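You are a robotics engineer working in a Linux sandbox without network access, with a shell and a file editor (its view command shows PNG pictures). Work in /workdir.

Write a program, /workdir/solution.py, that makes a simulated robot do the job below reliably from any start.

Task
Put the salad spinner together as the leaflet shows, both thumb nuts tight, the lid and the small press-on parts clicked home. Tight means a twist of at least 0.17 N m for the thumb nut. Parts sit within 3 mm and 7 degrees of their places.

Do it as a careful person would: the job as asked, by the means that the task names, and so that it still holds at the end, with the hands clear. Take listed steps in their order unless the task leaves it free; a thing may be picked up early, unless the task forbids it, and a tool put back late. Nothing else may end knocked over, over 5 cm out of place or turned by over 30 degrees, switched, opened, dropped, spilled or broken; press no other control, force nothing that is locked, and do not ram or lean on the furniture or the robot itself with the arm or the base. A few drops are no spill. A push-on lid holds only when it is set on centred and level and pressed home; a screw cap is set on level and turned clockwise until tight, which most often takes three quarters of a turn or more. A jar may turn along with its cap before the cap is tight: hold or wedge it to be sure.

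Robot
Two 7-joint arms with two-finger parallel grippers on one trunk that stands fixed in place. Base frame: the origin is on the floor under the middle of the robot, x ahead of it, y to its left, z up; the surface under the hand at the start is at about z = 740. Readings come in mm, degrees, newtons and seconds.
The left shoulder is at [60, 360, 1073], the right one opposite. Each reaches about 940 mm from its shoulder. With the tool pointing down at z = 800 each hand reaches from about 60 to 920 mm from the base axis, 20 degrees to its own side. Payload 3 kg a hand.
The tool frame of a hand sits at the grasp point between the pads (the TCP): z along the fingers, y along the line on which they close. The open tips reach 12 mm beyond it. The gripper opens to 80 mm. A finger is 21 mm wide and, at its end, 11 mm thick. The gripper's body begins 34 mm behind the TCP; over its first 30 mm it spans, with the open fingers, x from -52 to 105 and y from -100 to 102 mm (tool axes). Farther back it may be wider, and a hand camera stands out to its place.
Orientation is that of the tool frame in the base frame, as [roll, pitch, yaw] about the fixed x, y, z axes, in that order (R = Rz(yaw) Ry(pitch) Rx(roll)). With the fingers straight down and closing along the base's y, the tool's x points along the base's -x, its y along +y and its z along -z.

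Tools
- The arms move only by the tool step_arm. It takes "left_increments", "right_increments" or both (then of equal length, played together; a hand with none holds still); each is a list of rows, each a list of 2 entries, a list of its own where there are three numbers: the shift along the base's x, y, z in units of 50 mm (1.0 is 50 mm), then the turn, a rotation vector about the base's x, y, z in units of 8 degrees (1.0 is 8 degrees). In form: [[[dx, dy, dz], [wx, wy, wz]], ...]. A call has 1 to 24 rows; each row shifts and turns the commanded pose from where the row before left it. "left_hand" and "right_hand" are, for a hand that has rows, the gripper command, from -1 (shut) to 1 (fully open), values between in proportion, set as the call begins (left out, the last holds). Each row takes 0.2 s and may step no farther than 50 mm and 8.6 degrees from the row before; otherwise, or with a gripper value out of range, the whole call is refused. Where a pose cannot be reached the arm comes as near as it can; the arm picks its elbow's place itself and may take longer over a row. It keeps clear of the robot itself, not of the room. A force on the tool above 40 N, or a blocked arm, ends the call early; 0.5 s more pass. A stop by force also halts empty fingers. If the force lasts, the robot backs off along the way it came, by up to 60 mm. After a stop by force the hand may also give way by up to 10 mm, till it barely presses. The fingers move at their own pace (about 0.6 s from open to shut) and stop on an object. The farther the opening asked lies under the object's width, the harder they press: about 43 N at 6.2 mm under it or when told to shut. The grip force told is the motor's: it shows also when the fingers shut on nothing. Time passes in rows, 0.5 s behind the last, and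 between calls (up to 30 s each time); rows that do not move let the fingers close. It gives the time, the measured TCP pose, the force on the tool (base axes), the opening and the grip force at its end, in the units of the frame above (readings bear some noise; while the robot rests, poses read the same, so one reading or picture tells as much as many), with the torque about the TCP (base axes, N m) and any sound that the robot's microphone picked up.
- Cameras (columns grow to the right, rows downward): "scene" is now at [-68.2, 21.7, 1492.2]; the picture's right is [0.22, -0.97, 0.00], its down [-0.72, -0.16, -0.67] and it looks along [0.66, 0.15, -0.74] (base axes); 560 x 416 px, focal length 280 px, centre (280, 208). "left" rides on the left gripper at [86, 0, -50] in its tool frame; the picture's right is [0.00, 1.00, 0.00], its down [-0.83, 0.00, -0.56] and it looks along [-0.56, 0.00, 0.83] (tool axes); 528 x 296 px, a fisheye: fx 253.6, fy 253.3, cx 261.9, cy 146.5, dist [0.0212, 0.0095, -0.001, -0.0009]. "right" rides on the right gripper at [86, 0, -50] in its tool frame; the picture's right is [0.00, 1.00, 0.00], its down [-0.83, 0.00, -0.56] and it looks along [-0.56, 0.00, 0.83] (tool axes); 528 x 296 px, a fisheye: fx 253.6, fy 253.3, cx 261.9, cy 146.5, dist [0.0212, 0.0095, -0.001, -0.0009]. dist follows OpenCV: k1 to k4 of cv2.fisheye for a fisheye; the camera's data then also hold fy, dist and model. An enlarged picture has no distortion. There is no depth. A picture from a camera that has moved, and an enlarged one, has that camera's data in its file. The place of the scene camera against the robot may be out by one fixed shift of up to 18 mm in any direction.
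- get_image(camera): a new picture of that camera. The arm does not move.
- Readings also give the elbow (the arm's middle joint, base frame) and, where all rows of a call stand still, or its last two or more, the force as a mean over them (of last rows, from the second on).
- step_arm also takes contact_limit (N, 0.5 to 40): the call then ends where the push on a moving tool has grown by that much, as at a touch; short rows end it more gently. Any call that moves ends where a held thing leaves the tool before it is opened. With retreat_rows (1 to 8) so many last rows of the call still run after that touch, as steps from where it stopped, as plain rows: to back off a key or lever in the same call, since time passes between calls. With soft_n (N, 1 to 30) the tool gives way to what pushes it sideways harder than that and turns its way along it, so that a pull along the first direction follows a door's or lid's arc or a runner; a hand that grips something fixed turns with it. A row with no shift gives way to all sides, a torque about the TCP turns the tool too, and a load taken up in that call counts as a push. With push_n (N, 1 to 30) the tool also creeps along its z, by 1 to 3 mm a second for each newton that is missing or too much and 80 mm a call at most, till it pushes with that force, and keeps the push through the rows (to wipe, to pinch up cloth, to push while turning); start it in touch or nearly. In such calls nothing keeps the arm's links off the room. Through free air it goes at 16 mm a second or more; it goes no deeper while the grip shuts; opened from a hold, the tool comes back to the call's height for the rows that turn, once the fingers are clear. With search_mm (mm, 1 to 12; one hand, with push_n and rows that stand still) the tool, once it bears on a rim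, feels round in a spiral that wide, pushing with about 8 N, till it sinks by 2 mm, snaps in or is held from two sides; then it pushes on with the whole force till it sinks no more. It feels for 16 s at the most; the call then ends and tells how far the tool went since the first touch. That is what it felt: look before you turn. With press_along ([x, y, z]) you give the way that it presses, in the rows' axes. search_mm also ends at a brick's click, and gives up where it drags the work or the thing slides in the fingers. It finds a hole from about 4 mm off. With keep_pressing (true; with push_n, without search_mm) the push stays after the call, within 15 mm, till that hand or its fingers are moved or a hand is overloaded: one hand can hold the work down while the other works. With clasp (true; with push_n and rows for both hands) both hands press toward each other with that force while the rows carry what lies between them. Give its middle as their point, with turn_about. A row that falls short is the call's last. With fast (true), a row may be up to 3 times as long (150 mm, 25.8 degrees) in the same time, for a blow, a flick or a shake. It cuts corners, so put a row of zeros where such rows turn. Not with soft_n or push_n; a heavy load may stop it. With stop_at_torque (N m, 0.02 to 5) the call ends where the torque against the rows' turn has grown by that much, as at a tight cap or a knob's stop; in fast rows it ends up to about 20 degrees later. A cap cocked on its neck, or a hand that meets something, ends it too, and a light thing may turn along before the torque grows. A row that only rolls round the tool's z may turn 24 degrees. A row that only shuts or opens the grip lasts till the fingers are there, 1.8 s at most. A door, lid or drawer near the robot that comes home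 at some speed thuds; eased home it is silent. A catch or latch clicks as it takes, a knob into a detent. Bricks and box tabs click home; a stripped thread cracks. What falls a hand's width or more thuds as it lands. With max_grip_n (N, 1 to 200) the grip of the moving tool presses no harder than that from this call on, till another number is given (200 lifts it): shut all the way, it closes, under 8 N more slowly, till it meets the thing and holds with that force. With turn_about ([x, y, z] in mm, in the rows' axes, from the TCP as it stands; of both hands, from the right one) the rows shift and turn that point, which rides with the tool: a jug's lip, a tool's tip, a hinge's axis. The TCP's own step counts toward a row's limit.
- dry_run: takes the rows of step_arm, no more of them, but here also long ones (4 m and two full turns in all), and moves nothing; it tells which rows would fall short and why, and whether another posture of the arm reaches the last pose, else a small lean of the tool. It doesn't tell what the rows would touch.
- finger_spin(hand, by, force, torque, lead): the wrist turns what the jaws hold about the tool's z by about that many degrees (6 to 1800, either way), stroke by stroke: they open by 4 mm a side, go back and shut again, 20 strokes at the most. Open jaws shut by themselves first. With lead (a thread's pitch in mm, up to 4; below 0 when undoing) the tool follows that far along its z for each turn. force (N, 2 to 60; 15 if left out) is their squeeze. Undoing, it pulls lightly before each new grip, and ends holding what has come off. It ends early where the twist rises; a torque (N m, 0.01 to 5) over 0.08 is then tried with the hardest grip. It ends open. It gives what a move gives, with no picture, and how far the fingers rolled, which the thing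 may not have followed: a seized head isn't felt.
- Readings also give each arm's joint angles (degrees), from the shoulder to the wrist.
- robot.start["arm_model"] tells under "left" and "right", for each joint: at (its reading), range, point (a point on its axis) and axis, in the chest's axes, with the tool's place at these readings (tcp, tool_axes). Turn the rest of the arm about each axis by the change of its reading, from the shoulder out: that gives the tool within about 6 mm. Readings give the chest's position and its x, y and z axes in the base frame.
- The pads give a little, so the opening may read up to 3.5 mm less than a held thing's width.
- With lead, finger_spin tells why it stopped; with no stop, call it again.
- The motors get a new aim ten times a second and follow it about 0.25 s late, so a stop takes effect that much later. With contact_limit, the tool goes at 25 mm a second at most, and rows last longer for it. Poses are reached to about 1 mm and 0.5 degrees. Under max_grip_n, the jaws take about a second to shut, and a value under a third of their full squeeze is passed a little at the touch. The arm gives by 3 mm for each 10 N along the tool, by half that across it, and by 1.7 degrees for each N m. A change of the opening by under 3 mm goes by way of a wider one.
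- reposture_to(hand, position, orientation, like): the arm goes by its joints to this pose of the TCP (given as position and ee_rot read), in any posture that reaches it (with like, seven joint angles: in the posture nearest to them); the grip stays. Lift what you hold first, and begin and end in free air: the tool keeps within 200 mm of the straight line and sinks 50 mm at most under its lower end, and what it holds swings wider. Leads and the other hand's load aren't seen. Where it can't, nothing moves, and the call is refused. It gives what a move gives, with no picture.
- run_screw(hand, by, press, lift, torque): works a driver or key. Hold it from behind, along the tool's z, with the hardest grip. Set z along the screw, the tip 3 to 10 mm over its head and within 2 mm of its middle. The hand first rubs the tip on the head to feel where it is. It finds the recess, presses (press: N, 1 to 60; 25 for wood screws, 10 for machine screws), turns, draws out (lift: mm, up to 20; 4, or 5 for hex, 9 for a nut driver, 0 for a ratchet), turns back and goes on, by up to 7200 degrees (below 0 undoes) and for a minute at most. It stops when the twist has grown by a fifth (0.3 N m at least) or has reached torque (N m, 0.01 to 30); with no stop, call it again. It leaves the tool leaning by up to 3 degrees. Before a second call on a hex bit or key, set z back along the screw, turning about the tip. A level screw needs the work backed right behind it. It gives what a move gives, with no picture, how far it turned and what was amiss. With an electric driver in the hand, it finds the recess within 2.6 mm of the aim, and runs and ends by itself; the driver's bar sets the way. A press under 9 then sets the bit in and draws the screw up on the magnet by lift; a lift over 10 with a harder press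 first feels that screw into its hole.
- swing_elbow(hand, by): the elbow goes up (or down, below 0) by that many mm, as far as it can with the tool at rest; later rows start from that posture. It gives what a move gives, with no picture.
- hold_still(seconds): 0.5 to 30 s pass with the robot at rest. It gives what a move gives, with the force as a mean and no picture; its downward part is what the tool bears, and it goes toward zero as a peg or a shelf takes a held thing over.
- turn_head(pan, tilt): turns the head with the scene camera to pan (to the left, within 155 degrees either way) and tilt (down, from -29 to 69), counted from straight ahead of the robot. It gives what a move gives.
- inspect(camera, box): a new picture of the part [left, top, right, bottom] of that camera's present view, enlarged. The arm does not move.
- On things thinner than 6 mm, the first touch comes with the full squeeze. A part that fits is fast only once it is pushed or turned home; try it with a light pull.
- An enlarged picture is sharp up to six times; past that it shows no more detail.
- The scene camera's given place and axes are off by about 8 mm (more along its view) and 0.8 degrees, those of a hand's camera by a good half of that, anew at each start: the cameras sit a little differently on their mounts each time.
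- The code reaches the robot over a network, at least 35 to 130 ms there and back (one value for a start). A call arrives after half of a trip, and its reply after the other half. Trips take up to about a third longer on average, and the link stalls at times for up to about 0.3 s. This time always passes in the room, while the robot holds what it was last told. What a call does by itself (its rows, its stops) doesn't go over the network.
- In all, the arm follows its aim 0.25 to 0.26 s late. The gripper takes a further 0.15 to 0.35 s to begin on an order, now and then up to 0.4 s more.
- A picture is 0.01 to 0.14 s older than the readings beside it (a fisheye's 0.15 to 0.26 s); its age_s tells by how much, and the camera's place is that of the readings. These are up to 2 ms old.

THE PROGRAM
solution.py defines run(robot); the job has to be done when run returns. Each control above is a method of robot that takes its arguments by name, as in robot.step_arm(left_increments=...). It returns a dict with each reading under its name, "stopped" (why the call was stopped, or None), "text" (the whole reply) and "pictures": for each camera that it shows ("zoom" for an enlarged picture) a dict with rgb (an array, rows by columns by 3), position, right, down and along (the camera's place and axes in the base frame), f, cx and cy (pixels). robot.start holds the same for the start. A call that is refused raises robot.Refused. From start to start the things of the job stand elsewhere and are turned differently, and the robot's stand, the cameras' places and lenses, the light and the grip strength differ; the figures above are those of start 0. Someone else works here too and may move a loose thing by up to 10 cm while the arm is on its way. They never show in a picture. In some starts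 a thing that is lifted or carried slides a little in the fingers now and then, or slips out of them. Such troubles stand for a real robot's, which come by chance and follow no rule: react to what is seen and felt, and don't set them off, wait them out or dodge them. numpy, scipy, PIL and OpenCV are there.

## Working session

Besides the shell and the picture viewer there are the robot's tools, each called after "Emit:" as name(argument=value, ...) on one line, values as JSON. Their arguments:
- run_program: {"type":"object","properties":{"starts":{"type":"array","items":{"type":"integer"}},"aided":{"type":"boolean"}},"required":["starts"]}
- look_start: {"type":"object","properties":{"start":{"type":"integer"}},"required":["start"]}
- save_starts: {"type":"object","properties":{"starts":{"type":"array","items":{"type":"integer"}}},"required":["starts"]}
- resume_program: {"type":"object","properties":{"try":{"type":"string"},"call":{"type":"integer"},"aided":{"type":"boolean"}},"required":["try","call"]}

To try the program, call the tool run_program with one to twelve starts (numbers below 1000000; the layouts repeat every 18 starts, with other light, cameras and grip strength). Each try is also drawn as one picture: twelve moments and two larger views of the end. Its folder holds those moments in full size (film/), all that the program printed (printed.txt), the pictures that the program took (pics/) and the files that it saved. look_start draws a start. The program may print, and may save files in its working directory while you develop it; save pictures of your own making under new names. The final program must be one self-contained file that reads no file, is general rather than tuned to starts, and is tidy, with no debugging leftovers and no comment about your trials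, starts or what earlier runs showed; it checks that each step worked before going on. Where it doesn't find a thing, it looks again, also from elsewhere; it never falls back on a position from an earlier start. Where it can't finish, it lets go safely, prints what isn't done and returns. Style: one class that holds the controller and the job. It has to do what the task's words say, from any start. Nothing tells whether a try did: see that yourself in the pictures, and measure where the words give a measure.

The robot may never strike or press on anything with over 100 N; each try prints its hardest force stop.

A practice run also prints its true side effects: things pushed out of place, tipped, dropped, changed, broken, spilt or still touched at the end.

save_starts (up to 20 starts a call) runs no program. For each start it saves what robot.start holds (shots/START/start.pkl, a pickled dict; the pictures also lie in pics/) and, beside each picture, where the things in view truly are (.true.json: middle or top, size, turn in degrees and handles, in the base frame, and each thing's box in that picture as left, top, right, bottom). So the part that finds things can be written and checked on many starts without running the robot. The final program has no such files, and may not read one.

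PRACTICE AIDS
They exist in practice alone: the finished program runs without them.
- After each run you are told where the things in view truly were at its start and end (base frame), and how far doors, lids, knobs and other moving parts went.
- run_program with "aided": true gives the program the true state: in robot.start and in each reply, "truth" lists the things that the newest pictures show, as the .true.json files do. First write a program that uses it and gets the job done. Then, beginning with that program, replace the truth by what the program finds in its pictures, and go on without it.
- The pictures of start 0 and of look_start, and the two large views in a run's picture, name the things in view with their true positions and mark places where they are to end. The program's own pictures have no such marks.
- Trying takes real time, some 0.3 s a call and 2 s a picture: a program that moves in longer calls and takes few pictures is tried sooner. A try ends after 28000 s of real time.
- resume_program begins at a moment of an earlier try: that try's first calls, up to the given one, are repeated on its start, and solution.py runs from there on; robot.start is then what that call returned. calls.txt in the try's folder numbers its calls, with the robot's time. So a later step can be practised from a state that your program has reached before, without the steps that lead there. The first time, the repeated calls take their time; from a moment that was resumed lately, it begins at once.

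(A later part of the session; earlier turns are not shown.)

```bash
cd /workdir; sed -n 1,400p src/d_job.py
```

```text
class SpinnerJob:
    """Puts the salad spinner together.

    The left hand assembles; the right one brings far parts within its reach.
    A step that does not work raises RuntimeError; the part is then looked for again and the step repeated.
    """

    def __init__(self, robot):
        self.robot, self.now, self.clicks = robot, robot.start, 0
        self.things, self.fitted, self.held, self.to_do = {}, ['bowl'], {}, list(SEATS)
        self.ground = self.leaflet = None
        self.seatable, self.missed, self.empty = {}, [], []
        self.correction, self.lens, self.mount = {}, {}, {}
        for hand in SHOULDERS:
            self.correction[hand] = np.eye(4)
            self.lens[hand] = view_of(robot.start['pictures'][hand], np.eye(4))
            self.mount[hand] = inv(self.tool(hand)) @ self.lens[hand].given

    # ------------------------------------------------------------ moving

    def call(self, control, **arguments):
        try:
            reply = getattr(self.robot, control)(**arguments)
        except self.robot.Refused as refusal:
            raise RuntimeError(f'{control} was refused: {refusal}') from refusal
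        self.now = {**self.now, **reply}
        self.clicks += str(reply.get('heard')).count('snap') - str(reply.get('heard')).count('pop')
        return reply

    def clicked(self, name):
        """Whether a part has clicked; clicks counts those heard beyond the fitted parts', less the pops."""
        return SEATS[name].clicks and self.clicks > 0

    def tool(self, hand):
        return pose(self.now[hand + '_position'], *self.now[hand + '_ee_rot'][::-1])

    def opening(self, hand):
        return self.now[hand + '_gripper_width']

    def play(self, hand, steps, opening=None, **options):
        """Run steps (shift and turn); False if they ended at a touch or a twist that was asked for."""
        if opening is not None:
            options[hand + '_hand'] = float(np.clip(opening / 40 - 1, -1, 1))
        rows = [[list(map(float, s[:3] / 50)), list(map(float, s[3:] / 8))] for s in np.array(steps, float)]
        for first in range(0, len(rows), 24):
            stopped = self.call('step_arm', **{hand + '_increments': rows[first:first + 24]}, **options)['stopped']
            if hand in self.held and self.opening(hand) < self.held[hand].width - 5:
                raise RuntimeError(f'the {self.held.pop(hand).name} slipped out of the fingers')
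            if stopped and not options.keys() & {'contact_limit', 'stop_at_torque', 'push_n'}:
                raise RuntimeError(f'the {hand} arm was stopped: {stopped}')
            if stopped:
                return False
        return True

    def go(self, hand, *goals, stride=40.0, rest=0, **options):
        """Move through some poses, the wrist turning within its range."""
        ends, steps = [], []
        for T in (self.tool(hand), *goals):
            heading = bearing(T[:3, 3] - SHOULDERS[hand]) + WRIST_MIDDLE[hand] + wrist_turn(hand, T)
            ends.append(np.r_[T[:3, 3], heading, tool_angles(T)[1:]])
        for start, end in zip(ends, ends[1:]):
            count = int(max(norm((end - start)[:3]) / stride, np.abs(end - start)[3:].sum() / 8.4)) + 1
            poses = [pose(p[:3], *p[3:]) @ pose(roll=180) for p in np.linspace(start, end, count + 1)]
            steps += [between(a, b) for a, b in zip(poses, poses[1:])]
        return self.play(hand, steps + [np.zeros(6)] * rest, **options)

    def roll(self, by, stride, **options):
        """Turn the upright left tool clockwise."""
        rows = int(abs(by) / stride) + 1
        return self.play('left', [np.r_[0, 0, 0, -UP * by / rows]] * rows, **options)

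    def settle(self, hand, goal, tolerance):
        """Close in on a pose, unless something presses on the hand."""
        for _ in range(10):
            error = between(self.tool(hand), goal)
            there = norm(error[:2]) < tolerance and abs(error[2]) < 3 * tolerance and norm(error[3:]) < 1.5 * tolerance
            if there or norm(np.array(self.now[hand + '_force'])) > 8:
                return
            rows = int(max(norm(error[:3]) / 40, norm(error[3:]) / 8)) + 1
            self.play(hand, [(0.8 if rows == 1 else 1 / rows) * error] * rows)

    def squeeze(self, hand, opening, **options):
        self.play(hand, [np.zeros(6)], opening, **options)

    def over_all(self, hand):
        """The height at which the hand, with what it holds, passes over everything."""
        hang = KINDS[self.held[hand].name].grip[2] + 10 if hand in self.held else 20
        return max([TABLE + 110, *(discs_of(*thing)[:, 3].max() for thing in self.things.items())]) + hang + 25

    def lift_elbow(self, hand):
        """Bring the elbow back up where it has swung aside, which would lead the arm to a joint's limit."""
        for _ in range(3):
            if 20 < abs(self.now[hand + '_joint angles'][2]) < 90:
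                with suppress(RuntimeError):
                    self.call('swing_elbow', hand=hand, by=200)

    def travel(self, hand, goal, opening=None, rest=2):
        """Go up, across and down to a pose, the last part feeling for anything in the way."""
        if hand not in self.held and self.opening(hand) > 5 and self.now[hand + '_finger_force'] > 5:
            self.squeeze(hand, self.opening(hand) + 10)
        here, height = self.tool(hand), self.over_all(hand)
        if here[2, 3] < height - 30:
            self.go(hand, raised(here, 30), stride=15)
        above = raised(goal, max(0, height - goal[2, 3]))
        self.go(hand, raised(here, max(0, height - here[2, 3])), above, opening=opening, rest=rest * (goal[2, 3] >= height))
        self.lift_elbow(hand)
        if goal[2, 3] < height:
            if norm(between(self.tool(hand), above)[:3]) > 20:
                raise RuntimeError(f'the {hand} arm fell short')
            discs = self.obstacles()
            near = discs[norm(discs[:, :2] - goal[:2, 3]) < discs[:, 2] + 220]
            free = raised(goal, max(0, height - discs[:, 3].max() + max(near[:, 3], default=TABLE) - 15 - goal[2, 3]))
            self.go(hand, free, stride=30, rest=rest * (free[2, 3] <= goal[2, 3]))
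            if free[2, 3] > goal[2, 3] and not self.go(hand, goal, stride=10, rest=rest, contact_limit=4):
                raise RuntimeError(f'something is in the way of the {hand} hand')

    def park(self, hand):
        side = np.sign(SHOULDERS[hand][1])
        goal = tool_pose((600, 620 * side, 1090), 180 - 90 * side)
        if norm(between(self.tool(hand), goal)[:3]) > 30:
            self.travel(hand, goal, rest=0)
        if norm(between(self.tool(hand), goal)[:3]) > 30 or abs(self.now[hand + '_joint angles'][2]) > 90:
            self.go(hand, raised(self.tool(hand), 1090 - self.tool(hand)[2, 3]))
            self.call('reposture_to', hand=hand, position=goal[:3, 3].tolist(), orientation=[180, 0, float(yaw_of(goal))],
                      like=[-25 * float(side), 10, 0, 105, 0, 65, -45])
            self.lift_elbow(hand)

    def take_turn(self, hand):
        for other in SHOULDERS.keys() - {hand}:
            self.park(other)

    # ------------------------------------------------------------ looking

    def picture(self, hand, point, size):
        """An enlarged picture that spans about that size round a point."""
        local = carry(inv(self.tool(hand) @ self.mount[hand] @ self.correction[hand]), point)
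        half = float(np.clip(self.lens[hand].f[0] * np.arctan(size / 2 / norm(local)), 44, 147))
        u, v = np.clip(pixels(self.lens[hand], local), half, np.array(self.lens[hand].rgb.shape[1::-1]) - half)
        reply = self.call('inspect', camera=hand, box=[int(u - half), int(v - half), int(u + half), int(v + half)])
        view = view_of(reply['pictures']['zoom'], self.correction[hand], fingers(self.tool(hand), self.opening(hand)))
        view.hand = hand
        return view

    def viewpoint(self, hand, point, distance, heading, slant, off=34.0):
        """The tool pose from which the camera sees the point from that side, slanting from the vertical."""
        T = tool_pose((0, 0, 0), heading, slant - off)
        eye = point + polar(distance * np.sin(np.radians(slant)), heading, distance * np.cos(np.radians(slant)))
        return pose(eye - carry(T, self.mount[hand][:3, 3])) @ T

    def from_above(self, hand, places, turn=10, level=TABLE):
        views = []
        self.take_turn(hand)
        for x, y in places:
            point = np.array([x, y, level])
            heading = bearing(point - SHOULDERS[hand]) + turn * np.sign(SHOULDERS[hand][1])
            self.travel(hand, self.viewpoint(hand, point, 330, heading, 10), None if hand in self.held else 80)
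            views.append(self.picture(hand, point, 1000))
        return views

    def overview(self, turn=10, shift=0):
        return [view for hand in LOOKOUTS for view in self.from_above(hand, np.add(LOOKOUTS[hand], shift), turn)]

    def calibrate(self, hand, name, views):
        """Find how the hand's camera sits on its mount, from pictures all round a large part."""
        for turn in (30, 60, 90):
            self.things[name] = large_thing([view for view in views if view.hand == hand], name, self.things['tray']).pose
            point, poses, close = carry(self.things[name], (0, 0, 20)), [], []
            for heading in bearing(point - SHOULDERS[hand]) + WRIST_MIDDLE[hand] + np.arange(-140, 141, 10):
                options = (self.viewpoint(hand, point, 140 + KINDS[name].radius, heading, slant, 31) for slant in (38, 30, 22, 14))
                poses += [T for T in options if reachable(hand, T) and self.room(hand, T, 80) > 10][:1]
            self.take_turn(hand)
            for k in np.linspace(0, len(poses) - 1, 4).round().astype(int) if poses else ():
                if not close:
                    self.travel(hand, raised(poses[k], 60), rest=0)
                self.go(hand, poses[k], stride=48, rest=2)
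                close.append(self.picture(hand, point, 2.15 * KINDS[name].radius))
            f = calibrated(close, name, self.things[name]) if close else Record(score=0.0)
            if f.score > 0.5:
                self.correction[hand] = self.correction[hand] @ f.mount
                return
            views[:] = self.overview(turn)
        raise RuntimeError(f'the {name} was not found')

    def survey(self):
        """Calibrate the cameras and find every thing."""
        views = self.overview()
        self.things['tray'] = large_thing(views, 'tray').pose
        self.leaflet = leaflet_in(views, self.things['tray'])
        self.calibrate('left', 'lid', views)
        self.calibrate('right', 'cover', views)
        for view in views:
            view.pose = view.given @ self.correction[view.hand]
        self.find(list(KINDS), views)
        self.leaflet = leaflet_in(views, self.things['tray'])
        outlines = [carry(T, KINDS[name].mesh.points)[:, :2] for name, T in self.things.items()]
        self.ground = cv2.convexHull(np.vstack(outlines).astype(np.float32))

    @property
    def frame(self):
        """The part by which the spinner as a whole is seen."""
        return 'lid' if 'lid' in self.fitted else 'bowl'

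    def loose(self):
        return [name for name in KINDS if name not in self.fitted + [held.name for held in self.held.values()]]

    def note(self, name, T):
        """Note where a thing is; with a fitted one the whole spinner has moved."""
        if name in self.fitted and name in self.things:
            moved = T @ inv(self.things[name])
            self.things.update({other: moved @ self.things[other] for other in self.fitted})
        self.things[name] = T

    def identify(self, names, views):
        """Note where the pictures show the named things; gives the names of those that they don't show."""
        missing, small = [], [name for name in names if KINDS[name].radius < 60]
        for name in (name for name in KINDS if name in names and name not in small):
            f = large_thing(views, name, self.things['tray'], SEATS[name].at[2] if name in self.fitted[1:] else 0)
            if f.score > 0.36:
                self.note(name, f.pose)
            else:
                missing.append(name)
        known = {name: T for name, T in self.things.items() if name not in small}
        found = {f.name: f.pose for f in small_things(views, small, known, self.leaflet, self.empty)} if small else {}
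        self.things.update(found)
        return missing + [name for name in small if name not in found]

    def look_on_top(self, name):
        """Look for a small part on the spinner; False if it is not there."""
        point = carry(self.things['lid'], LID_TOP * UP)
        self.take_turn('left')
        self.travel('left', self.viewpoint('left', point, 240, bearing(point - SHOULDERS['left']) + 10, 10), 80)
        view = self.picture('left', point, 230)
        self.follow(view)
        view.blinds += self.blinds(name)
        taken = [self.things[other][:3, 3] for other in self.fitted[3:] if other in LOOK_ALIKES]
        f = on_top(view, name, self.things['lid'], 'cover' in self.fitted, taken + self.empty)
        if f.worth > 0.45:
            self.things[name] = f.pose
            if name in NUTS and norm((f.pose - self.homes(name)[0][1])[:2, 3]) < 5:
                self.fitted.append(name)
        return f.worth > 0.45

    def find(self, names, views, others=()):
        """Find things in the pictures, or else on the spinner or from other sides; the others are noted if they show."""
        missing = [name for name in self.identify([*names, *others], views) if name in names]
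        if self.frame == 'lid' and 'lid' not in missing:
            missing = [name for name in missing if KINDS[name].radius > 60 or not self.look_on_top(name)]
        for turn, shift in OUTLOOKS[1:]:
            if missing:
                missing = self.identify(missing, self.overview(turn, shift))
        if missing:
            raise RuntimeError('not found: ' + ', '.join(missing))

    def blinds(self, but):
        """The fitted and the held parts, as things that can hide another."""
        poses = {name: self.things[name] for name in self.fitted[3:]}
        poses.update({held.name: self.tool(hand) @ held.pose for hand, held in self.held.items()})
        return [(KINDS[name].mesh, T) for name, T in poses.items() if name != but]

    def examine(self, hand, name):
        """Look closely at a loose part; False if it is not as it was thought to be."""
        part, was = KINDS[name], self.things[name]
        view = self.picture(hand, middle_of(name, was), 2 * part.radius + 90)
        at = middle_of(name, was)
        at[2] = floor_at(self.things['tray'], at)
        if carry(was, part.mesh.points)[:, 2].min() > TABLE + 6:
            fits = {(name, 0): locate(view, part.mesh, [was], 6, [2, 2, 3, 4, 4, 6], self.blinds(name))}
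        else:
            rivals = [other for other in LOOK_ALIKES if name in LOOK_ALIKES and other not in self.fitted]
            fits = {(other, tilt): refit(view, other, at, 9, tilt) for other in {name, *rivals} for tilt in (0, *KINDS[other].rests)}
        seen, tilt = max(fits, key=lambda key: fits[key].score + 0.08 * (key[0] == name) + 0.08 * (abs(key[1] - lean_of(was)) < 20))
        if fits[seen, tilt].score < 0.35:
            self.empty.append(middle_of(name, self.things.pop(name)))
            raise RuntimeError(f'the {name} is no longer where it was')
        self.things[name], self.things[seen] = self.things[seen], fits[seen, tilt].pose
        turned = wrap(yaw_of(self.things[name]) - yaw_of(was), 360 / TEETH.get(name, 1)) * bool(part.period)
        return seen == name and norm(self.things[name][:3, 2] - was[:3, 2]) < 0.3 and abs(turned) < 8

    def follow(self, view):
        """Measure anew the spinner as a whole, which may have slid or turned about the tool."""
        frame, pivot = self.frame, pose(self.now['left_position'])
        mesh, was, blinds, spread = KINDS[frame].mesh, self.things[frame], self.blinds(frame), [3, 3, 0, 0, 0, 3]
        best = locate(view, mesh, [was], 8, spread, blinds, keep=2)
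        for wide in (False, True) if frame == 'lid' else ():
            if wide and best.score < 0.55:
                guesses = [pivot @ pose(yaw=turn) @ inv(pivot) @ was for turn in range(-90, 21, 6)]
                f = locate(view, mesh, guesses, 14, spread, blinds, keep=3)
                best = f if f.score > best.score + 0.08 else best
            if best.score < 0.7:
                f = locate(view, mesh, [best.pose @ pose(yaw=turn) for turn in range(-12, 13, 3)], 2, spread, blinds)
                best = max(best, f, key=lambda f: f.score)
        if best.score < (0.36 if frame == 'lid' else 0.25):
            raise RuntimeError('the spinner is no longer where it was')
        self.note(frame, best.pose)

    def measure_seat(self, view, host):
        """Measure the key, the square or the pin that a part is to go on."""
        mesh, turns = DETAILS.get(host, (KINDS[host].mesh, range(-32, 33, 4)))
        play, guesses = 3 if host == 'bowl' else 0.5, [self.things[host] @ pose(yaw=turn) for turn in turns]
        f = locate(view, mesh, guesses, play + 0.5, [play, play, 0, 0, 0, 4], self.blinds(host), keep=4)
        if host == 'bowl':
            if f.score < 0.3:
                raise RuntimeError('the bowl is no longer where it was')
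            self.note(host, f.pose)
        elif f.score > 0.3 and f.seen > 150:
            self.things[host] = f.pose

    def sight_seat(self, host):
        """Look from close by at the bowl's key or at a square shaft, whose turn decides how to take the next part."""
        aside, distance = (-15, 215) if host == 'bowl' else (0, 170)
        point = carry(self.things[host], (0, aside, KINDS[host].height))
        headings = sorted(yaw_of(self.things['bowl']) - 90 + np.arange(0, 360, 30), key=glare)
        poses = [self.viewpoint('left', point, distance, heading, 18) for heading in headings]
        self.take_turn('left')
        self.travel('left', max(poses, key=lambda T: reachable('left', T) and self.room('left', T, 80) > 5), 80)
        view = self.picture('left', point, 400)
        if host != 'bowl':
            self.follow(view)
        self.measure_seat(view, host)

    def measure_hold(self, hand, view):
        """Measure how the part sits between the fingers, in which it may have slid down."""
        held = self.held[hand]
        part, T = KINDS[held.name], self.tool(hand)
        turns = [1, 1, 3 if part.period else 0]
        f = locate(view, part.mesh, [T @ held.taken], 3, [1, 1, 0.4, *turns], axes=T[:3, :2].T)
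        slid = locate(view, part.mesh, [raised(T @ held.taken, -6)], 3.5, [0.4, 0.4, 2, *turns], axes=(T[:3, 1], UP))
        f = slid if slid.score > 1.2 * f.score else f
        if f.score > 0.3:
            held.pose = inv(T) @ f.pose

    # ------------------------------------------------------------ planning

    def on_spinner(self, P):
        return norm((P - self.things['bowl'])[:2, 3]) < 100 and P[2, 3] > TABLE + 5

    def obstacles(self, but=None):
        return np.vstack([discs_of(name, T) for name, T in self.things.items() if name != but])

    def room(self, hand, T, opening, name=None, P=None, others=None):
        """The room that the arm has at a pose, while it handles a part at pose P."""
        others = self.obstacles(name) if others is None else others
        body, wrist = carry(T, HAND), wrist_points(hand, T)
        tips, own = carry(T, finger_points(opening) if opening else [-36 * UP]), discs_of(name, P) if name else others[:0]
        x, y, z = carry(inv(self.leaflet), np.vstack([wrist, body, tips])).T
        off_leaflet = np.max([np.abs(x) - 96.5 * (1 - z / 265), np.abs(y) - 210, z - 265], 0) - 4
        off_leaflet[:len(wrist)] -= WRIST_GAP
        every, ungripped = np.vstack([others, own]), own[norm(own[:, :2] - T[:2, 3]) > own[:, 2] + 7]
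        return min(off_leaflet.min(), 3 * (min(body[:, 2].min(), wrist[:, 2].min()) - TABLE - 2), clearance(body, every),
                   clearance(wrist, every + [0, 0, WRIST_GAP, 0]), clearance(tips, np.vstack([others, ungripped])))

    def risk(self, hand, way, name, P, others):
        """A cost for a grasp that has little room, with the fingers open or shut, or that is like one that has failed."""
        T, in_bowl = way.tool, name == 'basket' and self.on_spinner(P)
        room = self.room(hand, T, None if in_bowl else way.width + 10, name, P, others)
        room = room if in_bowl else min(room, clearance(carry(T, finger_points(way.width)), others))
        failures = sum(norm((T - failed)[:3, 3]) < 25 and np.sum(T[:3, :3] * failed[:3, :3]) > 2.6 for failed in self.missed)
        return crowding(room) + 10 * failures

    def homes(self, name):
        """The poses in which a part may end, each as (cost, pose)."""
        host = self.things[SEATS[name].host]
        at = carry(pose(host[:3, 3], yaw_of(host)), SEATS[name].at)
        driver = {'idler gear': 'small gear', 'large gear': 'idler gear'}.get(name)
        if driver:
            yaws = meshing_yaw(driver, self.things[driver], name, at) + np.arange(0, 360, 360 / TEETH[name])
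        else:
            yaws = yaw_of(host) + np.arange(0, 360, {'lid': 360, 'cover': 360, 'small gear': 90, 'crank': 90}.get(name, 10))
        period = {'large gear': 90, 'crank': 360}.get(name)
        return [(abs(wrap(yaw - yaw_of(self.things['lid']) - 90, period)) / 10 if period else 0, pose(at, yaw)) for yaw in yaws]

    def stroke(self, name):
        """The first and the last turn of the wrist in the longest clockwise stroke that has room on a nut."""
        at, others = carry(self.homes(name)[0][1], KINDS[name].grip), self.obstacles(name)
        turns, middle = np.arange(STROKE / 2, -STROKE / 2 - 1, -5), bearing(at - SHOULDERS['left']) + WRIST_MIDDLE['left']
        runs = ndimage.label([clearance(carry(tool_pose(at, middle + turn), SLIDE), others) > 6 for turn in turns])[0]
        return turns[runs == 1 + np.argmax(np.bincount(runs)[1:])][[0, -1]]

    def seating(self, name, held, near=None, least=-np.inf, turn=157):
        """The left tool's best pose for putting a held part home, with at least that room and within that turn of the wrist."""
        seat, best, first = SEATS[name], Record(cost=np.inf), self.stroke(name)[0] if name in NUTS else None
        opening = None if seat.host == 'bowl' else KINDS[name].width + 7
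        for cost, home in self.homes(name):
            T = home @ inv(held)
            if near is not None:
                cost += abs(wrap(yaw_of(T) - yaw_of(near)))
            elif name in NUTS:
                cost += abs(wrist_turn('left', T) - first + 5) / 5
            else:
                cost += glare(yaw_of(T)) + max(0, abs(wrist_turn('left', T)) - 140) / 2
            if cost < best.cost and reachable('left', T, turn):
                rooms = (self.room('left', raised(T, by), opening, name, raised(home, by)) for by in (seat.short, seat.short + 4))
                room = next(rooms)
                if room > -1 or next(rooms) > -1:
                    best = min(best, Record(cost=cost + crowding(room, least), tool=T, home=home), key=lambda option: option.cost)
        return best

    def can_seat(self, name, held):
```

```bash
cd /workdir; sed -n 400,790p src/d_job.py
```

```text
    def can_seat(self, name, held):
        key = tuple(np.round(held[:3, 0 if KINDS[name].period else 2:], 1).flat)
        if key not in self.seatable:
            self.seatable[key] = self.seating(name, held, least=1.5, turn=148).cost < np.inf
        return self.seatable[key]

    def spots(self, hand, name, P):
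        """Free places on the table or the tray within a hand's reach and the left one's, the roomiest first."""
        part, discs = KINDS[name], self.obstacles(name)
        grid = np.vstack([P[:3, 3], level_grid((550, 200), 500, 20, 0).reshape(-1, 3)])
        needed = discs[:, 2] + np.maximum(min(part.radius, 70) + 10, np.where(discs[:, 3] > TABLE + 36, 110, 40))
        slack = np.minimum((cdist(grid[:, :2], discs[:, :2]) - needed).min(1), 10)
        fits = (slack > -60) & (norm((grid - SHOULDERS[hand])[:, :2]) < 780)
        fits &= np.abs(norm((grid - SHOULDERS['left'])[:, :2]) - 570) < (190 if part.radius < 60 else 290)
        order = np.argsort(0.03 * norm((grid - grid[0])[:, :2]) - slack)
        return [np.r_[grid[k, :2], floor_at(self.things['tray'], grid[k])] for k in order[fits[order]]
                if cv2.pointPolygonTest(self.ground, tuple(grid[k, :2]), True) > 0.6 * part.radius][:60]

    def may_release(self, hand, T, width, name, P, others):
        return clearance(carry(P, KINDS[name].mesh.points), others) > 8 and self.room(hand, T, width + 14, name, P, others) > 4

    def way_in(self, name, P):
        """The best grasp with which the left hand can take a standing part from pose P straight to its home."""
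        best, others = Record(cost=np.inf), self.obstacles(name)
        offsets = {'bush': [(0, 6)], 'idler gear': [(0, 1.5), (0, 3.5)]}.get(name, OFFSETS[:4 if name == 'crank' else 3])
        for way in grasps(name, P, PITCHES if KINDS[name].radius > 60 else (0,), offsets) if lean_of(P) < 20 else ():
            if way.cost < best.cost and reachable('left', way.tool):
                way.cost += self.risk('left', way, name, P, others)
                if way.cost < best.cost and self.can_seat(name, inv(way.tool) @ P):
                    best, way.hand, way.rest = way, 'left', None
        return best

    def way_round(self, name, P, tilt):
        """The best grasp with which a hand can put a part down at a tilt, where it is easier to take."""
        options, others, tried = [], self.obstacles(name), set()
        for way in grasps(name, P):
            axis, pitch = way.tool[:3, :3].T @ P[:3, 2], way.pitch
            if abs(tilt - lean_of(P)) > 20:
                upright = np.degrees(np.arctan2(-axis[0], -axis[2]))
                pitch = min(wrap(upright + tilt), wrap(upright - tilt), key=abs) if abs(axis[1]) < 0.3 else 180
            lean = abs(pitch - np.clip(pitch, PITCHES[0], PITCHES[-1]))
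            for hand in SHOULDERS:
                if lean < 21 and reachable(hand, way.tool) and sum(option.cost < way.cost + 1 for option in options) < 12:
                    cost = way.cost + lean / 2 + self.risk(hand, way, name, P, others)
                    if cost < np.inf:
                        options.append(Record(**{**vars(way), 'cost': cost, 'hand': hand, 'last_pitch': pitch}))
        spots = {hand: self.spots(hand, name, P) for hand in SHOULDERS}
        for way in sorted(options, key=lambda option: option.cost)[:12]:
            for spot in spots[way.hand][:12 if tilt else None]:
                for way.release, Q in put_downs(way.hand, name, inv(way.tool) @ P, spot, way.last_pitch):
                    yaw = bearing(Q[:3, 2]) if tilt else yaw_of(Q) * bool(KINDS[name].period)
                    way.rest, key = resting(name, spot, yaw, tilt) if tilt else pose(spot, yaw), (*spot, yaw // 15)
                    if key not in tried and self.may_release(way.hand, way.release, way.width, name, Q, others):
                        tried.add(key)
                        if (self.way_round(name, way.rest, 0) if tilt else self.way_in(name, way.rest)).cost < 6 + 10 * bool(tilt):
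                            return way
        return Record(cost=np.inf)

    def way(self, name):
        P, self.seatable = self.things[name], {}
        best = self.way_in(name, P)
        if best.cost > 6:
            way = self.way_round(name, P, 0)
            if way.cost == np.inf and lean_of(P) > 45:
                way = self.way_round(name, P, min(90, lean_of(P)))
            best = way if way.cost + 4 < best.cost else best
        return best

    def shoves(self, name):
        """The most promising ways to push the spinner away from a part."""
        bowl, part, options = self.things['bowl'][:3, 3], self.things[name][:3, 3], []
        discs = np.vstack([discs_of(*thing) for thing in self.things.items() if thing[0] not in self.fitted])
        outline = np.vstack([circle(r, z, n=90) for r, z in ((68, 5), (80, 45), (102, 75))]) + bowl
        for far, angle in product((25, 40, 65, 95), range(0, 360, 20)):
            shift = polar(far, angle)
            gain, reach = norm(bowl + shift - part) - norm(bowl - part), norm((bowl + shift - SHOULDERS['left'])[:2])
            if all(clearance(outline + share * shift, discs) > 3 for share in (0.5, 1)) and 420 < reach < 720:
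                cost = 3 + far / 30
                starts = (tool_pose(bowl + polar(-112, angle, 102), angle + turn) for turn in (0, 180))
                options += [Record(cost=cost, promise=gain / 10 - cost, shove=shift, tool=T) for T in starts
                            if reachable('left', T) and self.room('left', T, 80) > 4][:1]
        return sorted(options, key=lambda option: -option.promise)[:12]

    def plan(self, name):
        """How to take a part; where the spinner leaves too little room for that, how to push it aside first."""
        best, things = self.way(name), self.things
        best.shove = None
        for way in self.shoves(name) if best.cost > 9 and not self.on_spinner(things[name]) else ():
            self.things = {other: pose(way.shove * (other in self.fitted)) @ P for other, P in things.items()}
            way.cost, self.things = way.cost + self.way(name).cost, things
            if way.cost < best.cost:
                return way
        if best.cost == np.inf:
            raise RuntimeError(f'there is no room to take the {name}')
        return best

    # ------------------------------------------------------------ handling

    def sink(self, hand, goal, limit, stride=2.5):
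        """Go down to a pose till the push grows by the limit; gives the height that is left."""
        self.go(hand, goal, stride=stride, contact_limit=limit)
        return self.tool(hand)[2, 3] - goal[2, 3]

    def grasp(self, name, way):
        hand, options = way.hand, grasps(name, self.things[name], [way.pitch], [way.offset])
        G = min((option.tool for option in options), key=lambda T: norm(between(T, way.tool)[3:]))
        self.settle(hand, raised(G, self.tool(hand)[2, 3] - G[2, 3]), 1.5)
        if self.sink(hand, raised(G, 5), 4, 5) > 4:
            raise RuntimeError(f'the fingers met something on their way to the {name}')
        self.settle(hand, raised(G, 5), 0.8)
        self.sink(hand, G, 4)
        self.close_on(hand, name, way.width)
        origin = self.things.pop(name)
        taken = inv(self.tool(hand)) @ origin
        self.held[hand] = Record(name=name, width=self.opening(hand), origin=origin, taken=taken, pose=taken)

    def close_on(self, hand, name, width):
        self.squeeze(hand, 0)
        if not width - 6 < self.opening(hand) < width + 3:
            self.squeeze(hand, width + 14)
            raise RuntimeError(f'the {name} was not gripped')

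    def let_go(self, hand, wider=8):
        held = self.held.pop(hand)
        self.things[held.name] = self.tool(hand) @ held.pose
        self.squeeze(hand, held.width + wider)

    def put_down(self, hand, T, rest):
        name = self.held[hand].name
        self.travel(hand, raised(T, 25), rest=0)
        if self.sink(hand, raised(T, 6), 4, 5) > 4 or self.sink(hand, raised(T, -4), 3) > 9:
            raise RuntimeError(f'the place for the {name} is not free')
        self.let_go(hand, 14)
        self.things[name] = rest

    def set_aside(self, hand):
        """Put a held part back where it was taken, or else on another free spot."""
        held, others, tried = self.held[hand], self.obstacles(), []
        self.take_turn(hand)
        for spot in self.spots(hand, held.name, held.origin):
            for T, P in put_downs(hand, held.name, held.pose, spot, tool_angles(self.tool(hand))[1]):
                if hand in self.held and all(norm(spot - other) > 60 for other in tried) \
                        and self.may_release(hand, T, held.width, held.name, P, others):
                    tried.append(spot)
                    with suppress(RuntimeError):
                        self.put_down(hand, T, P)
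        if hand in self.held:
            self.travel(hand, raised(held.origin @ inv(held.pose), 110))
            self.sink(hand, held.origin @ inv(held.pose), 4, 5)
            self.let_go(hand)

    def shove(self, way):
        """Push the spinner aside with the open fingers."""
        ahead = way.shove / norm(way.shove)
        self.take_turn('left')
        self.travel('left', way.tool, 80)
        self.go('left', pose(way.shove + 10 * ahead) @ way.tool, stride=4, contact_limit=12)
        self.go('left', pose(-15 * ahead) @ self.tool('left'))
        self.note('bowl', pose(way.shove) @ self.things['bowl'])
        self.find([self.frame], self.from_above('left', [self.things['bowl'][:2, 3]], level=TABLE + 60))

    def fetch(self, name):
        """Get a part into the left hand, by way of another place where that is needed."""
        for _ in range(8):
            way = self.plan(name)
            if way.shove is not None:
                self.shove(way)
                continue
            self.take_turn(way.hand)
            top = carry(self.things[name], KINDS[name].mesh.points)[:, 2].max()
            self.missed.append(way.tool)
            self.travel(way.hand, raised(way.tool, max(40, top + 36 - way.tool[2, 3])), way.width + 10)
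            if self.examine(way.hand, name):
                self.grasp(name, way)
            self.missed.pop()
            if way.hand in self.held:
                self.empty.clear()
                if way.rest is None:
                    return
                self.put_down(way.hand, way.release, way.rest)
        raise RuntimeError(f'the {name} could not be brought within reach')

    def way_home(self, name, near=None):
        way = self.seating(name, self.held['left'].pose, near)
        if way.cost == np.inf:
            raise RuntimeError(f'there is no room to fit the {name}')
        return way

    def aim(self, name):
        """Hold a part just over its home, look at both and line them up; gives the way to put it home."""
        seat, held = SEATS[name], self.held['left']
        way = self.way_home(name)
        self.travel('left', raised(way.tool, {'basket': 110, 'small gear': 36, 'crank': 54}.get(name, seat.entry + 12)))
        view = self.picture('left', middle_of(name, self.tool('left') @ held.pose), 400)
        self.measure_hold('left', view)
        if name not in ('basket', 'lid'):
            self.follow(view)
        if seat.host not in ('bowl', 'lid', 'cover'):
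            self.measure_seat(view, seat.host)
        way = self.way_home(name, way.tool)
        if self.sink('left', raised(way.tool, seat.entry + 3), 4, 5) > 6:
            raise RuntimeError(f'the {name} met something on its way')
        self.settle('left', raised(way.tool, seat.entry + 2), 0.35 if name == 'bush' else 0.6)
        return way

    def work_in(self, name, T):
        """Lower the held part till the tool has pose T, lifting or rocking it where it catches; False if it stays caught."""
        seat = SEATS[name]
        for attempt, limit in enumerate((5, 10, 10, 10)):
            left = self.sink('left', raised(T, -3), limit, 4) - 3
            if self.clicked(name) or left < 3:
                return True
            if attempt == 1 and name in (*TEETH, 'crank') and left < seat.entry - seat.short - 2:
                rocking = np.outer([2] * 4 + [-2] * 8 + [2] * 4, np.r_[0, 0, 0, UP])
                self.play('left', rocking, push_n=5, press_along=[0, 0, -1])
            elif attempt < 3:
                self.go('left', raised(T, left + 3))
                self.settle('left', raised(T, left + 2), 0.5)
        return left < min(9, seat.entry - seat.short - 3)

    def put_in(self, name):
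        """Take a part and lower it onto its seat; gives its place on its host."""
        seat = SEATS[name]
        if name in ('lid', 'small gear', 'crank'):
            self.sight_seat(seat.host)
        self.fetch(name)
        for _ in range(3):
            way, self.clicks = self.aim(name), min(self.clicks, 0)
            if seat.short > seat.entry or self.work_in(name, raised(way.tool, seat.short)):
                return inv(self.things[seat.host]) @ way.home
        raise RuntimeError(f'the {name} does not go home')

    def check(self, name, place):
        """Rise, look at a part that was let go, and note it as fitted if it sits at that place on its host."""
        part, here, host = KINDS[name], self.tool('left'), SEATS[name].host
        home = self.things[host] @ place
        self.go('left', raised(here, 25), raised(here, max(45, home[2, 3] + part.height + 30 - here[2, 3])), stride=15, rest=2)
        view = self.picture('left', middle_of(name, home), 400)
        if self.frame == 'lid':
            with suppress(RuntimeError):
                self.follow(view)
            home = self.things[host] @ place
        guesses = [home @ pose(yaw=turn) for turn in ((-8, -4, 0, 4, 8) if part.period else (0,))]
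        f = locate(view, part.mesh, guesses, 12, [1, 1, 4, 3, 3, 4], self.blinds(name), (UP, here[:3, 1]))
        if f.score > 0.3 and norm((f.pose - home)[:3, 3]) < 4.5 and lean_of(f.pose) < 6 and (self.clicked(name) or name != 'lid'):
            self.things[name] = pose(home[:3, 3], yaw_of(f.pose)) if self.frame == 'lid' \
                else pose((*f.pose[:2, 3], home[2, 3]), yaw_of(f.pose))
        elif self.clicked(name):
            self.things[name] = home
        else:
            self.things[name] = f.pose if f.score > 0.3 else self.things[name]
            raise RuntimeError(f'the {name} does not sit at home')
        self.fitted.append(name)
        self.clicks -= SEATS[name].clicks

    def press(self, name, home):
        """Press on the middle of a part till it clicks."""
        at = (-8, 0, LID_TOP) if name == 'lid' else (0, 0, KINDS[name].height)
        heading = yaw_of(home) + 180 if name == 'lid' else yaw_of(self.tool('left'))
        T = tool_pose(carry(home, at) + 12.3 * UP, heading)
        self.go('left', raised(self.tool('left'), 30), stride=15)
        self.squeeze('left', 24 if name == 'lid' else 0)
        self.go('left', raised(T, 12), stride=15)
        for limit in (6, 12, 20):
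            if not self.clicked(name):
                self.sink('left', raised(T, -8), limit)

    def hover(self, name, turn):
        """Hold the open left fingers over a nut on its stud, with the wrist at that turn."""
        at = carry(self.homes(name)[0][1], 37 * UP)
        self.squeeze('left', KINDS[name].width + 11)
        if norm(self.tool('left')[:3, 3] - at) > 40:
            self.take_turn('left')
            self.travel('left', tool_pose(at, bearing(at - SHOULDERS['left']) + WRIST_MIDDLE['left'] + turn), rest=0)
        self.go('left', raised(self.tool('left'), at[2] - self.tool('left')[2, 3]))
        self.roll(wrist_turn('left', self.tool('left')) - turn, 22)

    def regrip(self, name):
        """Look at a nut on its stud and take it by its middle; gives its height over its seat."""
        part = KINDS[name]
        self.play('left', np.zeros((2, 6)))
        view = self.picture('left', self.things[name][:3, 3], 400)
        self.follow(view)
        seat = self.homes(name)[0][1]
        f = locate(view, part.mesh, [raised(seat, by) for by in (0, 2, 4, 6)], 1.5, [0.7, 0.7, 2, 0, 0, 0])
        if f.score < 0.3:
            self.fitted.remove(name)
            del self.things[name]
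            raise RuntimeError(f'the {name} is not on its stud')
        self.things[name] = f.pose
        G = tool_pose(carry(f.pose, part.grip + UP), yaw_of(self.tool('left')))
        self.go('left', raised(G, 14), G, stride=8)
        self.settle('left', G, 0.8)
        self.close_on('left', name, part.width)
        return f.pose[2, 3] - seat[2, 3]

    def tighten(self, name):
        """Twist a snug nut slowly; True once it has borne a twist well above the one that is asked for.

        Where the fingers slip first, the next grip tries a smaller twist.
        """
        for limit in TWISTS:
            self.hover(name, self.stroke(name)[0])
            self.regrip(name)
            if not self.roll(SWING, 3, push_n=5, stop_at_torque=limit) and 'torque' in self.now['stopped']:
                return True
        return False

    def screw_on(self, name):
        """Start a nut on its stud, run it down stroke by stroke, and tighten it."""
        if name not in self.fitted:
            self.put_in(name)
            self.things[name] = self.tool('left') @ self.held.pop('left').pose
            self.fitted.append(name)
            self.roll(wrist_turn('left', self.tool('left')) - self.stroke(name)[1], 11.7, push_n=4, stop_at_torque=0.1)
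        for _ in range(25):
            first, last = self.stroke(name)
            self.hover(name, first)
            height = self.regrip(name)
            if not self.roll(first - last, 11.7, push_n=4, stop_at_torque=0.1) and height < 2.5 and self.tighten(name):
                return self.squeeze('left', KINDS[name].width + 11)
        raise RuntimeError(f'the {name} does not get tight')

    def insert(self, name):
        """Put a part on its seat and, if it is one that clicks, press it home."""
        place = self.put_in(name)
        self.let_go('left')
        if SEATS[name].clicks and not self.clicked(name):
            self.press(name, self.things[SEATS[name].host] @ place)
        self.check(name, place)

    def press_again(self):
        """Where a catch has popped or was not heard, press the parts once more; the button presses the lid too."""
        for name in ('button', 'stopper', 'cap', 'grip'):
            if self.clicks < 0:
                at = middle_of(name, self.things[name])
                self.travel('left', tool_pose(at + 70 * UP, bearing(at - SHOULDERS['left']) + 45), 80)
                self.follow(self.picture('left', at, 400))
                self.press(name, self.things[name])
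        if self.clicks < 0:
            self.to_do.append('a click that was not heard')

    # ------------------------------------------------------------ the job

    def free_hands(self):
        for hand in SHOULDERS:
            if hand in self.held:
                self.set_aside(hand)
            elif self.opening(hand) < 30:
                self.squeeze(hand, self.opening(hand) + 10)

    def recover(self, name, attempt):
        """After a failed step, put down what is held and find the spinner and the loose parts anew."""
        if name in self.loose() and name in self.things and self.on_spinner(self.things[name]):
            if attempt % 2 and name != 'lid':
                return
            self.fetch(name)
        self.free_hands()
        needed = [self.frame] + [name] * (name not in self.fitted)
        self.find(needed, self.overview(*OUTLOOKS[(attempt - 1) // 2]), [other for other in self.loose() if other != name])

    def assemble(self):
        self.survey()
        for name in list(self.to_do):
            for attempt in range(7):
                try:
                    if attempt:
                        self.recover(name, attempt)
                    (self.screw_on if name in NUTS else self.insert)(name)
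                    self.to_do.remove(name)
                    break
                except RuntimeError as trouble:
                    print(f'{name}: {trouble}')
            else:
                return
        self.press_again()

    def run(self):
        try:
            self.assemble()
        except RuntimeError as trouble:
            print(trouble)
        for last_step in (self.free_hands, lambda: self.park('left'), lambda: self.park('right')):
            with suppress(RuntimeError):
                last_step()
        print('Not done: ' + ', '.join(self.to_do) if self.to_do else 'The salad spinner is put together.')


def run(robot):
    SpinnerJob(robot).run()
```

```bash
cd /workdir; cat dev/h.py; cat dev/e10.py; cat dev/tr.py; grep -n "home" runs/047_start36/printed.txt
```

```text
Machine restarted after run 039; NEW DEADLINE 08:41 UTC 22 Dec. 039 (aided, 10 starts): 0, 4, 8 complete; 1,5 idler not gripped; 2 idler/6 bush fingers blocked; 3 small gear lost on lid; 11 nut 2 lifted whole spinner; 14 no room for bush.
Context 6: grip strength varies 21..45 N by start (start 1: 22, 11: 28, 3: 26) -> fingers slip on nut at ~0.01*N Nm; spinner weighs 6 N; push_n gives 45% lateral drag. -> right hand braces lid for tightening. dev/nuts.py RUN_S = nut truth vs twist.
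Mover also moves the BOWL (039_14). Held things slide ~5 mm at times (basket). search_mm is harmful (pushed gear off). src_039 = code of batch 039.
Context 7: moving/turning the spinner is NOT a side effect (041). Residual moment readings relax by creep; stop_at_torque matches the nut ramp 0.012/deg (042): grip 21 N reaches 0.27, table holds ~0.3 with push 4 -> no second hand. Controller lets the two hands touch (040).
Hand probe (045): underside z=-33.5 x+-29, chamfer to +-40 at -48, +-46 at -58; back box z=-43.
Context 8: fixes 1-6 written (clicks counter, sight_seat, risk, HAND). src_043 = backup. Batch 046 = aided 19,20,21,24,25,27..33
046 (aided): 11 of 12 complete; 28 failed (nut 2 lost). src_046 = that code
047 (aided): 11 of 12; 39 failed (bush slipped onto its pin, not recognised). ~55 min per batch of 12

import pickle, time, base64, zlib, traceback
np.set_printoptions(precision=1, suppress=True, linewidth=200)
TRUE = {'spinner bowl': 'bowl', 'pivot bush': 'bush', 'spinner basket': 'basket', 'spinner lid': 'lid', 'gear cover': 'cover', 'thumb nut': 'nut', 'drain stopper': 'stopper', 'brake button': 'button', 'spinner crank': 'crank', 'spinner grip': 'grip', 'axle cap': 'cap', 'gear tray': 'tray'}
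KEEP = ('things', 'fitted', 'held', 'ground', 'leaflet', 'to_do', 'missed', 'empty', 'correction', 'n', 'mount', 'clicks')
class Dev(SpinnerJob):
    n = 0; verbose = False; log = None
    def __init__(self, robot):
        extra = 0
        if 'left' not in robot.start.get('pictures', {}) or 'left_position' not in robot.start:
            st = dict(robot.hold_still(seconds=0.5)); st['pictures'] = {h: robot.get_image(camera=h)['pictures'][h] for h in ('left', 'right')}
            robot.start = st; extra = 3
        super().__init__(robot)
        self.log = open('log.txt', 'w')
        if 'STATE' in globals():
            self.__dict__.update(pickle.loads(zlib.decompress(base64.b64decode(STATE))))
        self.n += extra
    def jot(self, *a): print(f'#{self.n} {self.now["clock"]:.0f}s', *a, file=self.log, flush=True)
    def save(self, tag=''):
        pickle.dump({k: getattr(self, k) for k in KEEP}, open('s%04d.pkl' % self.n, 'wb')); self.jot('SAVED', tag)
    def call(self, control, **a):
        r = super().call(control, **a); self.n += 1
        if control == 'inspect':
            p = dict(r['pictures']['zoom']); p['state'] = {k: v for k, v in self.now.items() if k not in ('pictures', 'text', 'truth', 'arm_model')}; p['truth'] = r.get('truth'); p['hand'] = a['camera']; p['corr'] = self.correction.get(a['camera'])
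            p['job'] = {k: getattr(self, k) for k in KEEP}
            pickle.dump(p, open('p%04d.pkl' % self.n, 'wb'))
        odd = {k: v for k, v in r.items() if not k.startswith(('left', 'right', 'chest', 'head', 'clock', 'text', 'truth', 'pictures', 'stopped in', 'stops so far')) and v}
        if odd.get('stopped'): odd['stopped'] = odd['stopped'].split(';')[0].replace('the force on the tool changed by as much as was asked', 'TOUCH').replace('stopped in ', '')[:110]
        h = a.get('hand') or a.get('camera') or ('left' if 'left_increments' in a or control != 'step_arm' else 'right')
        who = '<'.join(f.name for f in traceback.extract_stack()[-2::-1] if f.name in vars(SpinnerJob) and f.name not in ('play', 'go', 'call'))[:40]
        self.jot(h[0], control if control != 'step_arm' else '', who, *self.reading(h), odd or '')
        return r
    def reading(self, h):
        L = self.now
        return L[h + '_position'], L[h + '_ee_rot'], 'F', L[h + '_force'], 'M', L[h + '_moment'], 'w', L[h + '_gripper_width']
    def say(self, h, tag='', *more): print(f'#{self.n}', tag, *self.reading(h), *more)
    def true(self, name):
        return [(t['centre'], t['foot_top_z'], t['yaw'], t['tilt']) for t in self.now.get('truth') or [] if TRUE.get(t['name'], t['name']) == name.rstrip(' 12')]
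def show(T): return np.r_[T[:3, 3], Rotation.from_matrix(T[:3, :3]).as_euler('ZYX', degrees=True)]
CAL0 = {'left': twist(np.array([0.214, 2.633, 7.496, 0.063, 0.321, -0.211])), 'right': twist(np.array([-3.494, -1.775, -5.914, -0.387, 0.314, -0.148])), }
def _logged(fn):
    def wrapper(view, mesh, guesses, *a, **k):
        f = fn(view, mesh, guesses, *a, **k)
        if JOB and (f.score > 0.3 or len(guesses) < 20): JOB[0].jot('   locate', ([n for n in KINDS if KINDS[n].mesh is mesh] + ['detail ' + n for n in DETAILS if DETAILS[n][0] is mesh])[0], show(f.pose), 'moved', between(guesses[len(guesses) // 2], f.pose), 'score %.2f' % f.score, f.seen)
        return f
    return wrapper
JOB = []; locate = _logged(locate)
import warnings; warnings.simplefilter('ignore')
class Whole(Dev):
    fails = 0; limit = 9
    def survey(self):
        if self.things:
            self.to_do = [n for n in self.to_do if n not in self.fitted[:-1] and (n in NUTS or n not in self.fitted)]
            return
        super().survey(); self.save('survey')
        for n, T in self.things.items(): self.jot('   found', n, show(T))
    def plan(self, name):
        w = super().plan(name)
        self.jot('PLAN', name, show(self.things[name]), 'cost %.1f' % w.cost, ('shove', w.shove) if w.shove is not None else (w.hand, show(w.tool), w.offset, None if w.rest is None else show(w.rest)))
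        return w
    def roll(self, by, stride, **o):
        r = super().roll(by, stride, **o)
        if o.get('stop_at_torque', 0) > 0.15: self.jot('TWIST', o['stop_at_torque'], 'ran' if r else 'STOP'); print('T%.2f%s' % (o['stop_at_torque'], '-' if r else '+'), end=' ')
        return r
    def recover(self, name, attempt):
        try: super().recover(name, attempt)
        except RuntimeError as e: self.failed(name, e); raise
    def failed(self, name, e):
        self.jot('FAILED', name, e, self.true(name)); print(f'#{self.n}', end=' '); self.fails += 1; self.save('fail')
        if self.fails >= self.limit: print(name, e); raise KeyboardInterrupt
    def step(self, fn, name):
        self.jot('INSERT', name)
        try: fn(name)
        except RuntimeError as e: self.failed(name, e); raise
        self.jot('FITTED', name, 'clicks', self.clicks, show(self.things[name]), self.true(name))
        self.to_do.remove(name); self.save(name); self.to_do.append(name)
        if self.clicks: print('CLICKS', self.clicks, name)
    def insert(self, name): self.step(super().insert, name)
    def screw_on(self, name): self.step(super().screw_on, name)
def run(robot):
    j = Whole(robot); JOB.append(j); t = time.process_time()
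    try: j.run()
    except KeyboardInterrupt: pass
    except Exception: print(traceback.format_exc()[-900:])
    j.jot('cpu', time.process_time() - t)
"""tr.py RUN_S a-b name...  truth of things at the pictures"""
import sys, glob, pickle
run = '/workdir/runs/%s_start%s' % tuple(sys.argv[1].split('_')); a, b = map(int, sys.argv[2].split('-'))
for f in sorted(glob.glob(run + '/p????.pkl')):
    n = int(f[-8:-4])
    if a <= n <= b:
        T = pickle.load(open(f, 'rb'))['truth'] or []
        o = [f"{t['name'].split()[-2:]} {[round(x) for x in t['centre']]} z{t['foot_top_z'][0]:.0f} y{t['yaw']:.0f} t{t['tilt']:.0f}".replace("'", '').replace(', ', ' ') for t in T if any(k in t['name'] for k in sys.argv[3:])]
        if o: print(n, ' | '.join(o))
2:#248 small gear: the small gear does not go home
```

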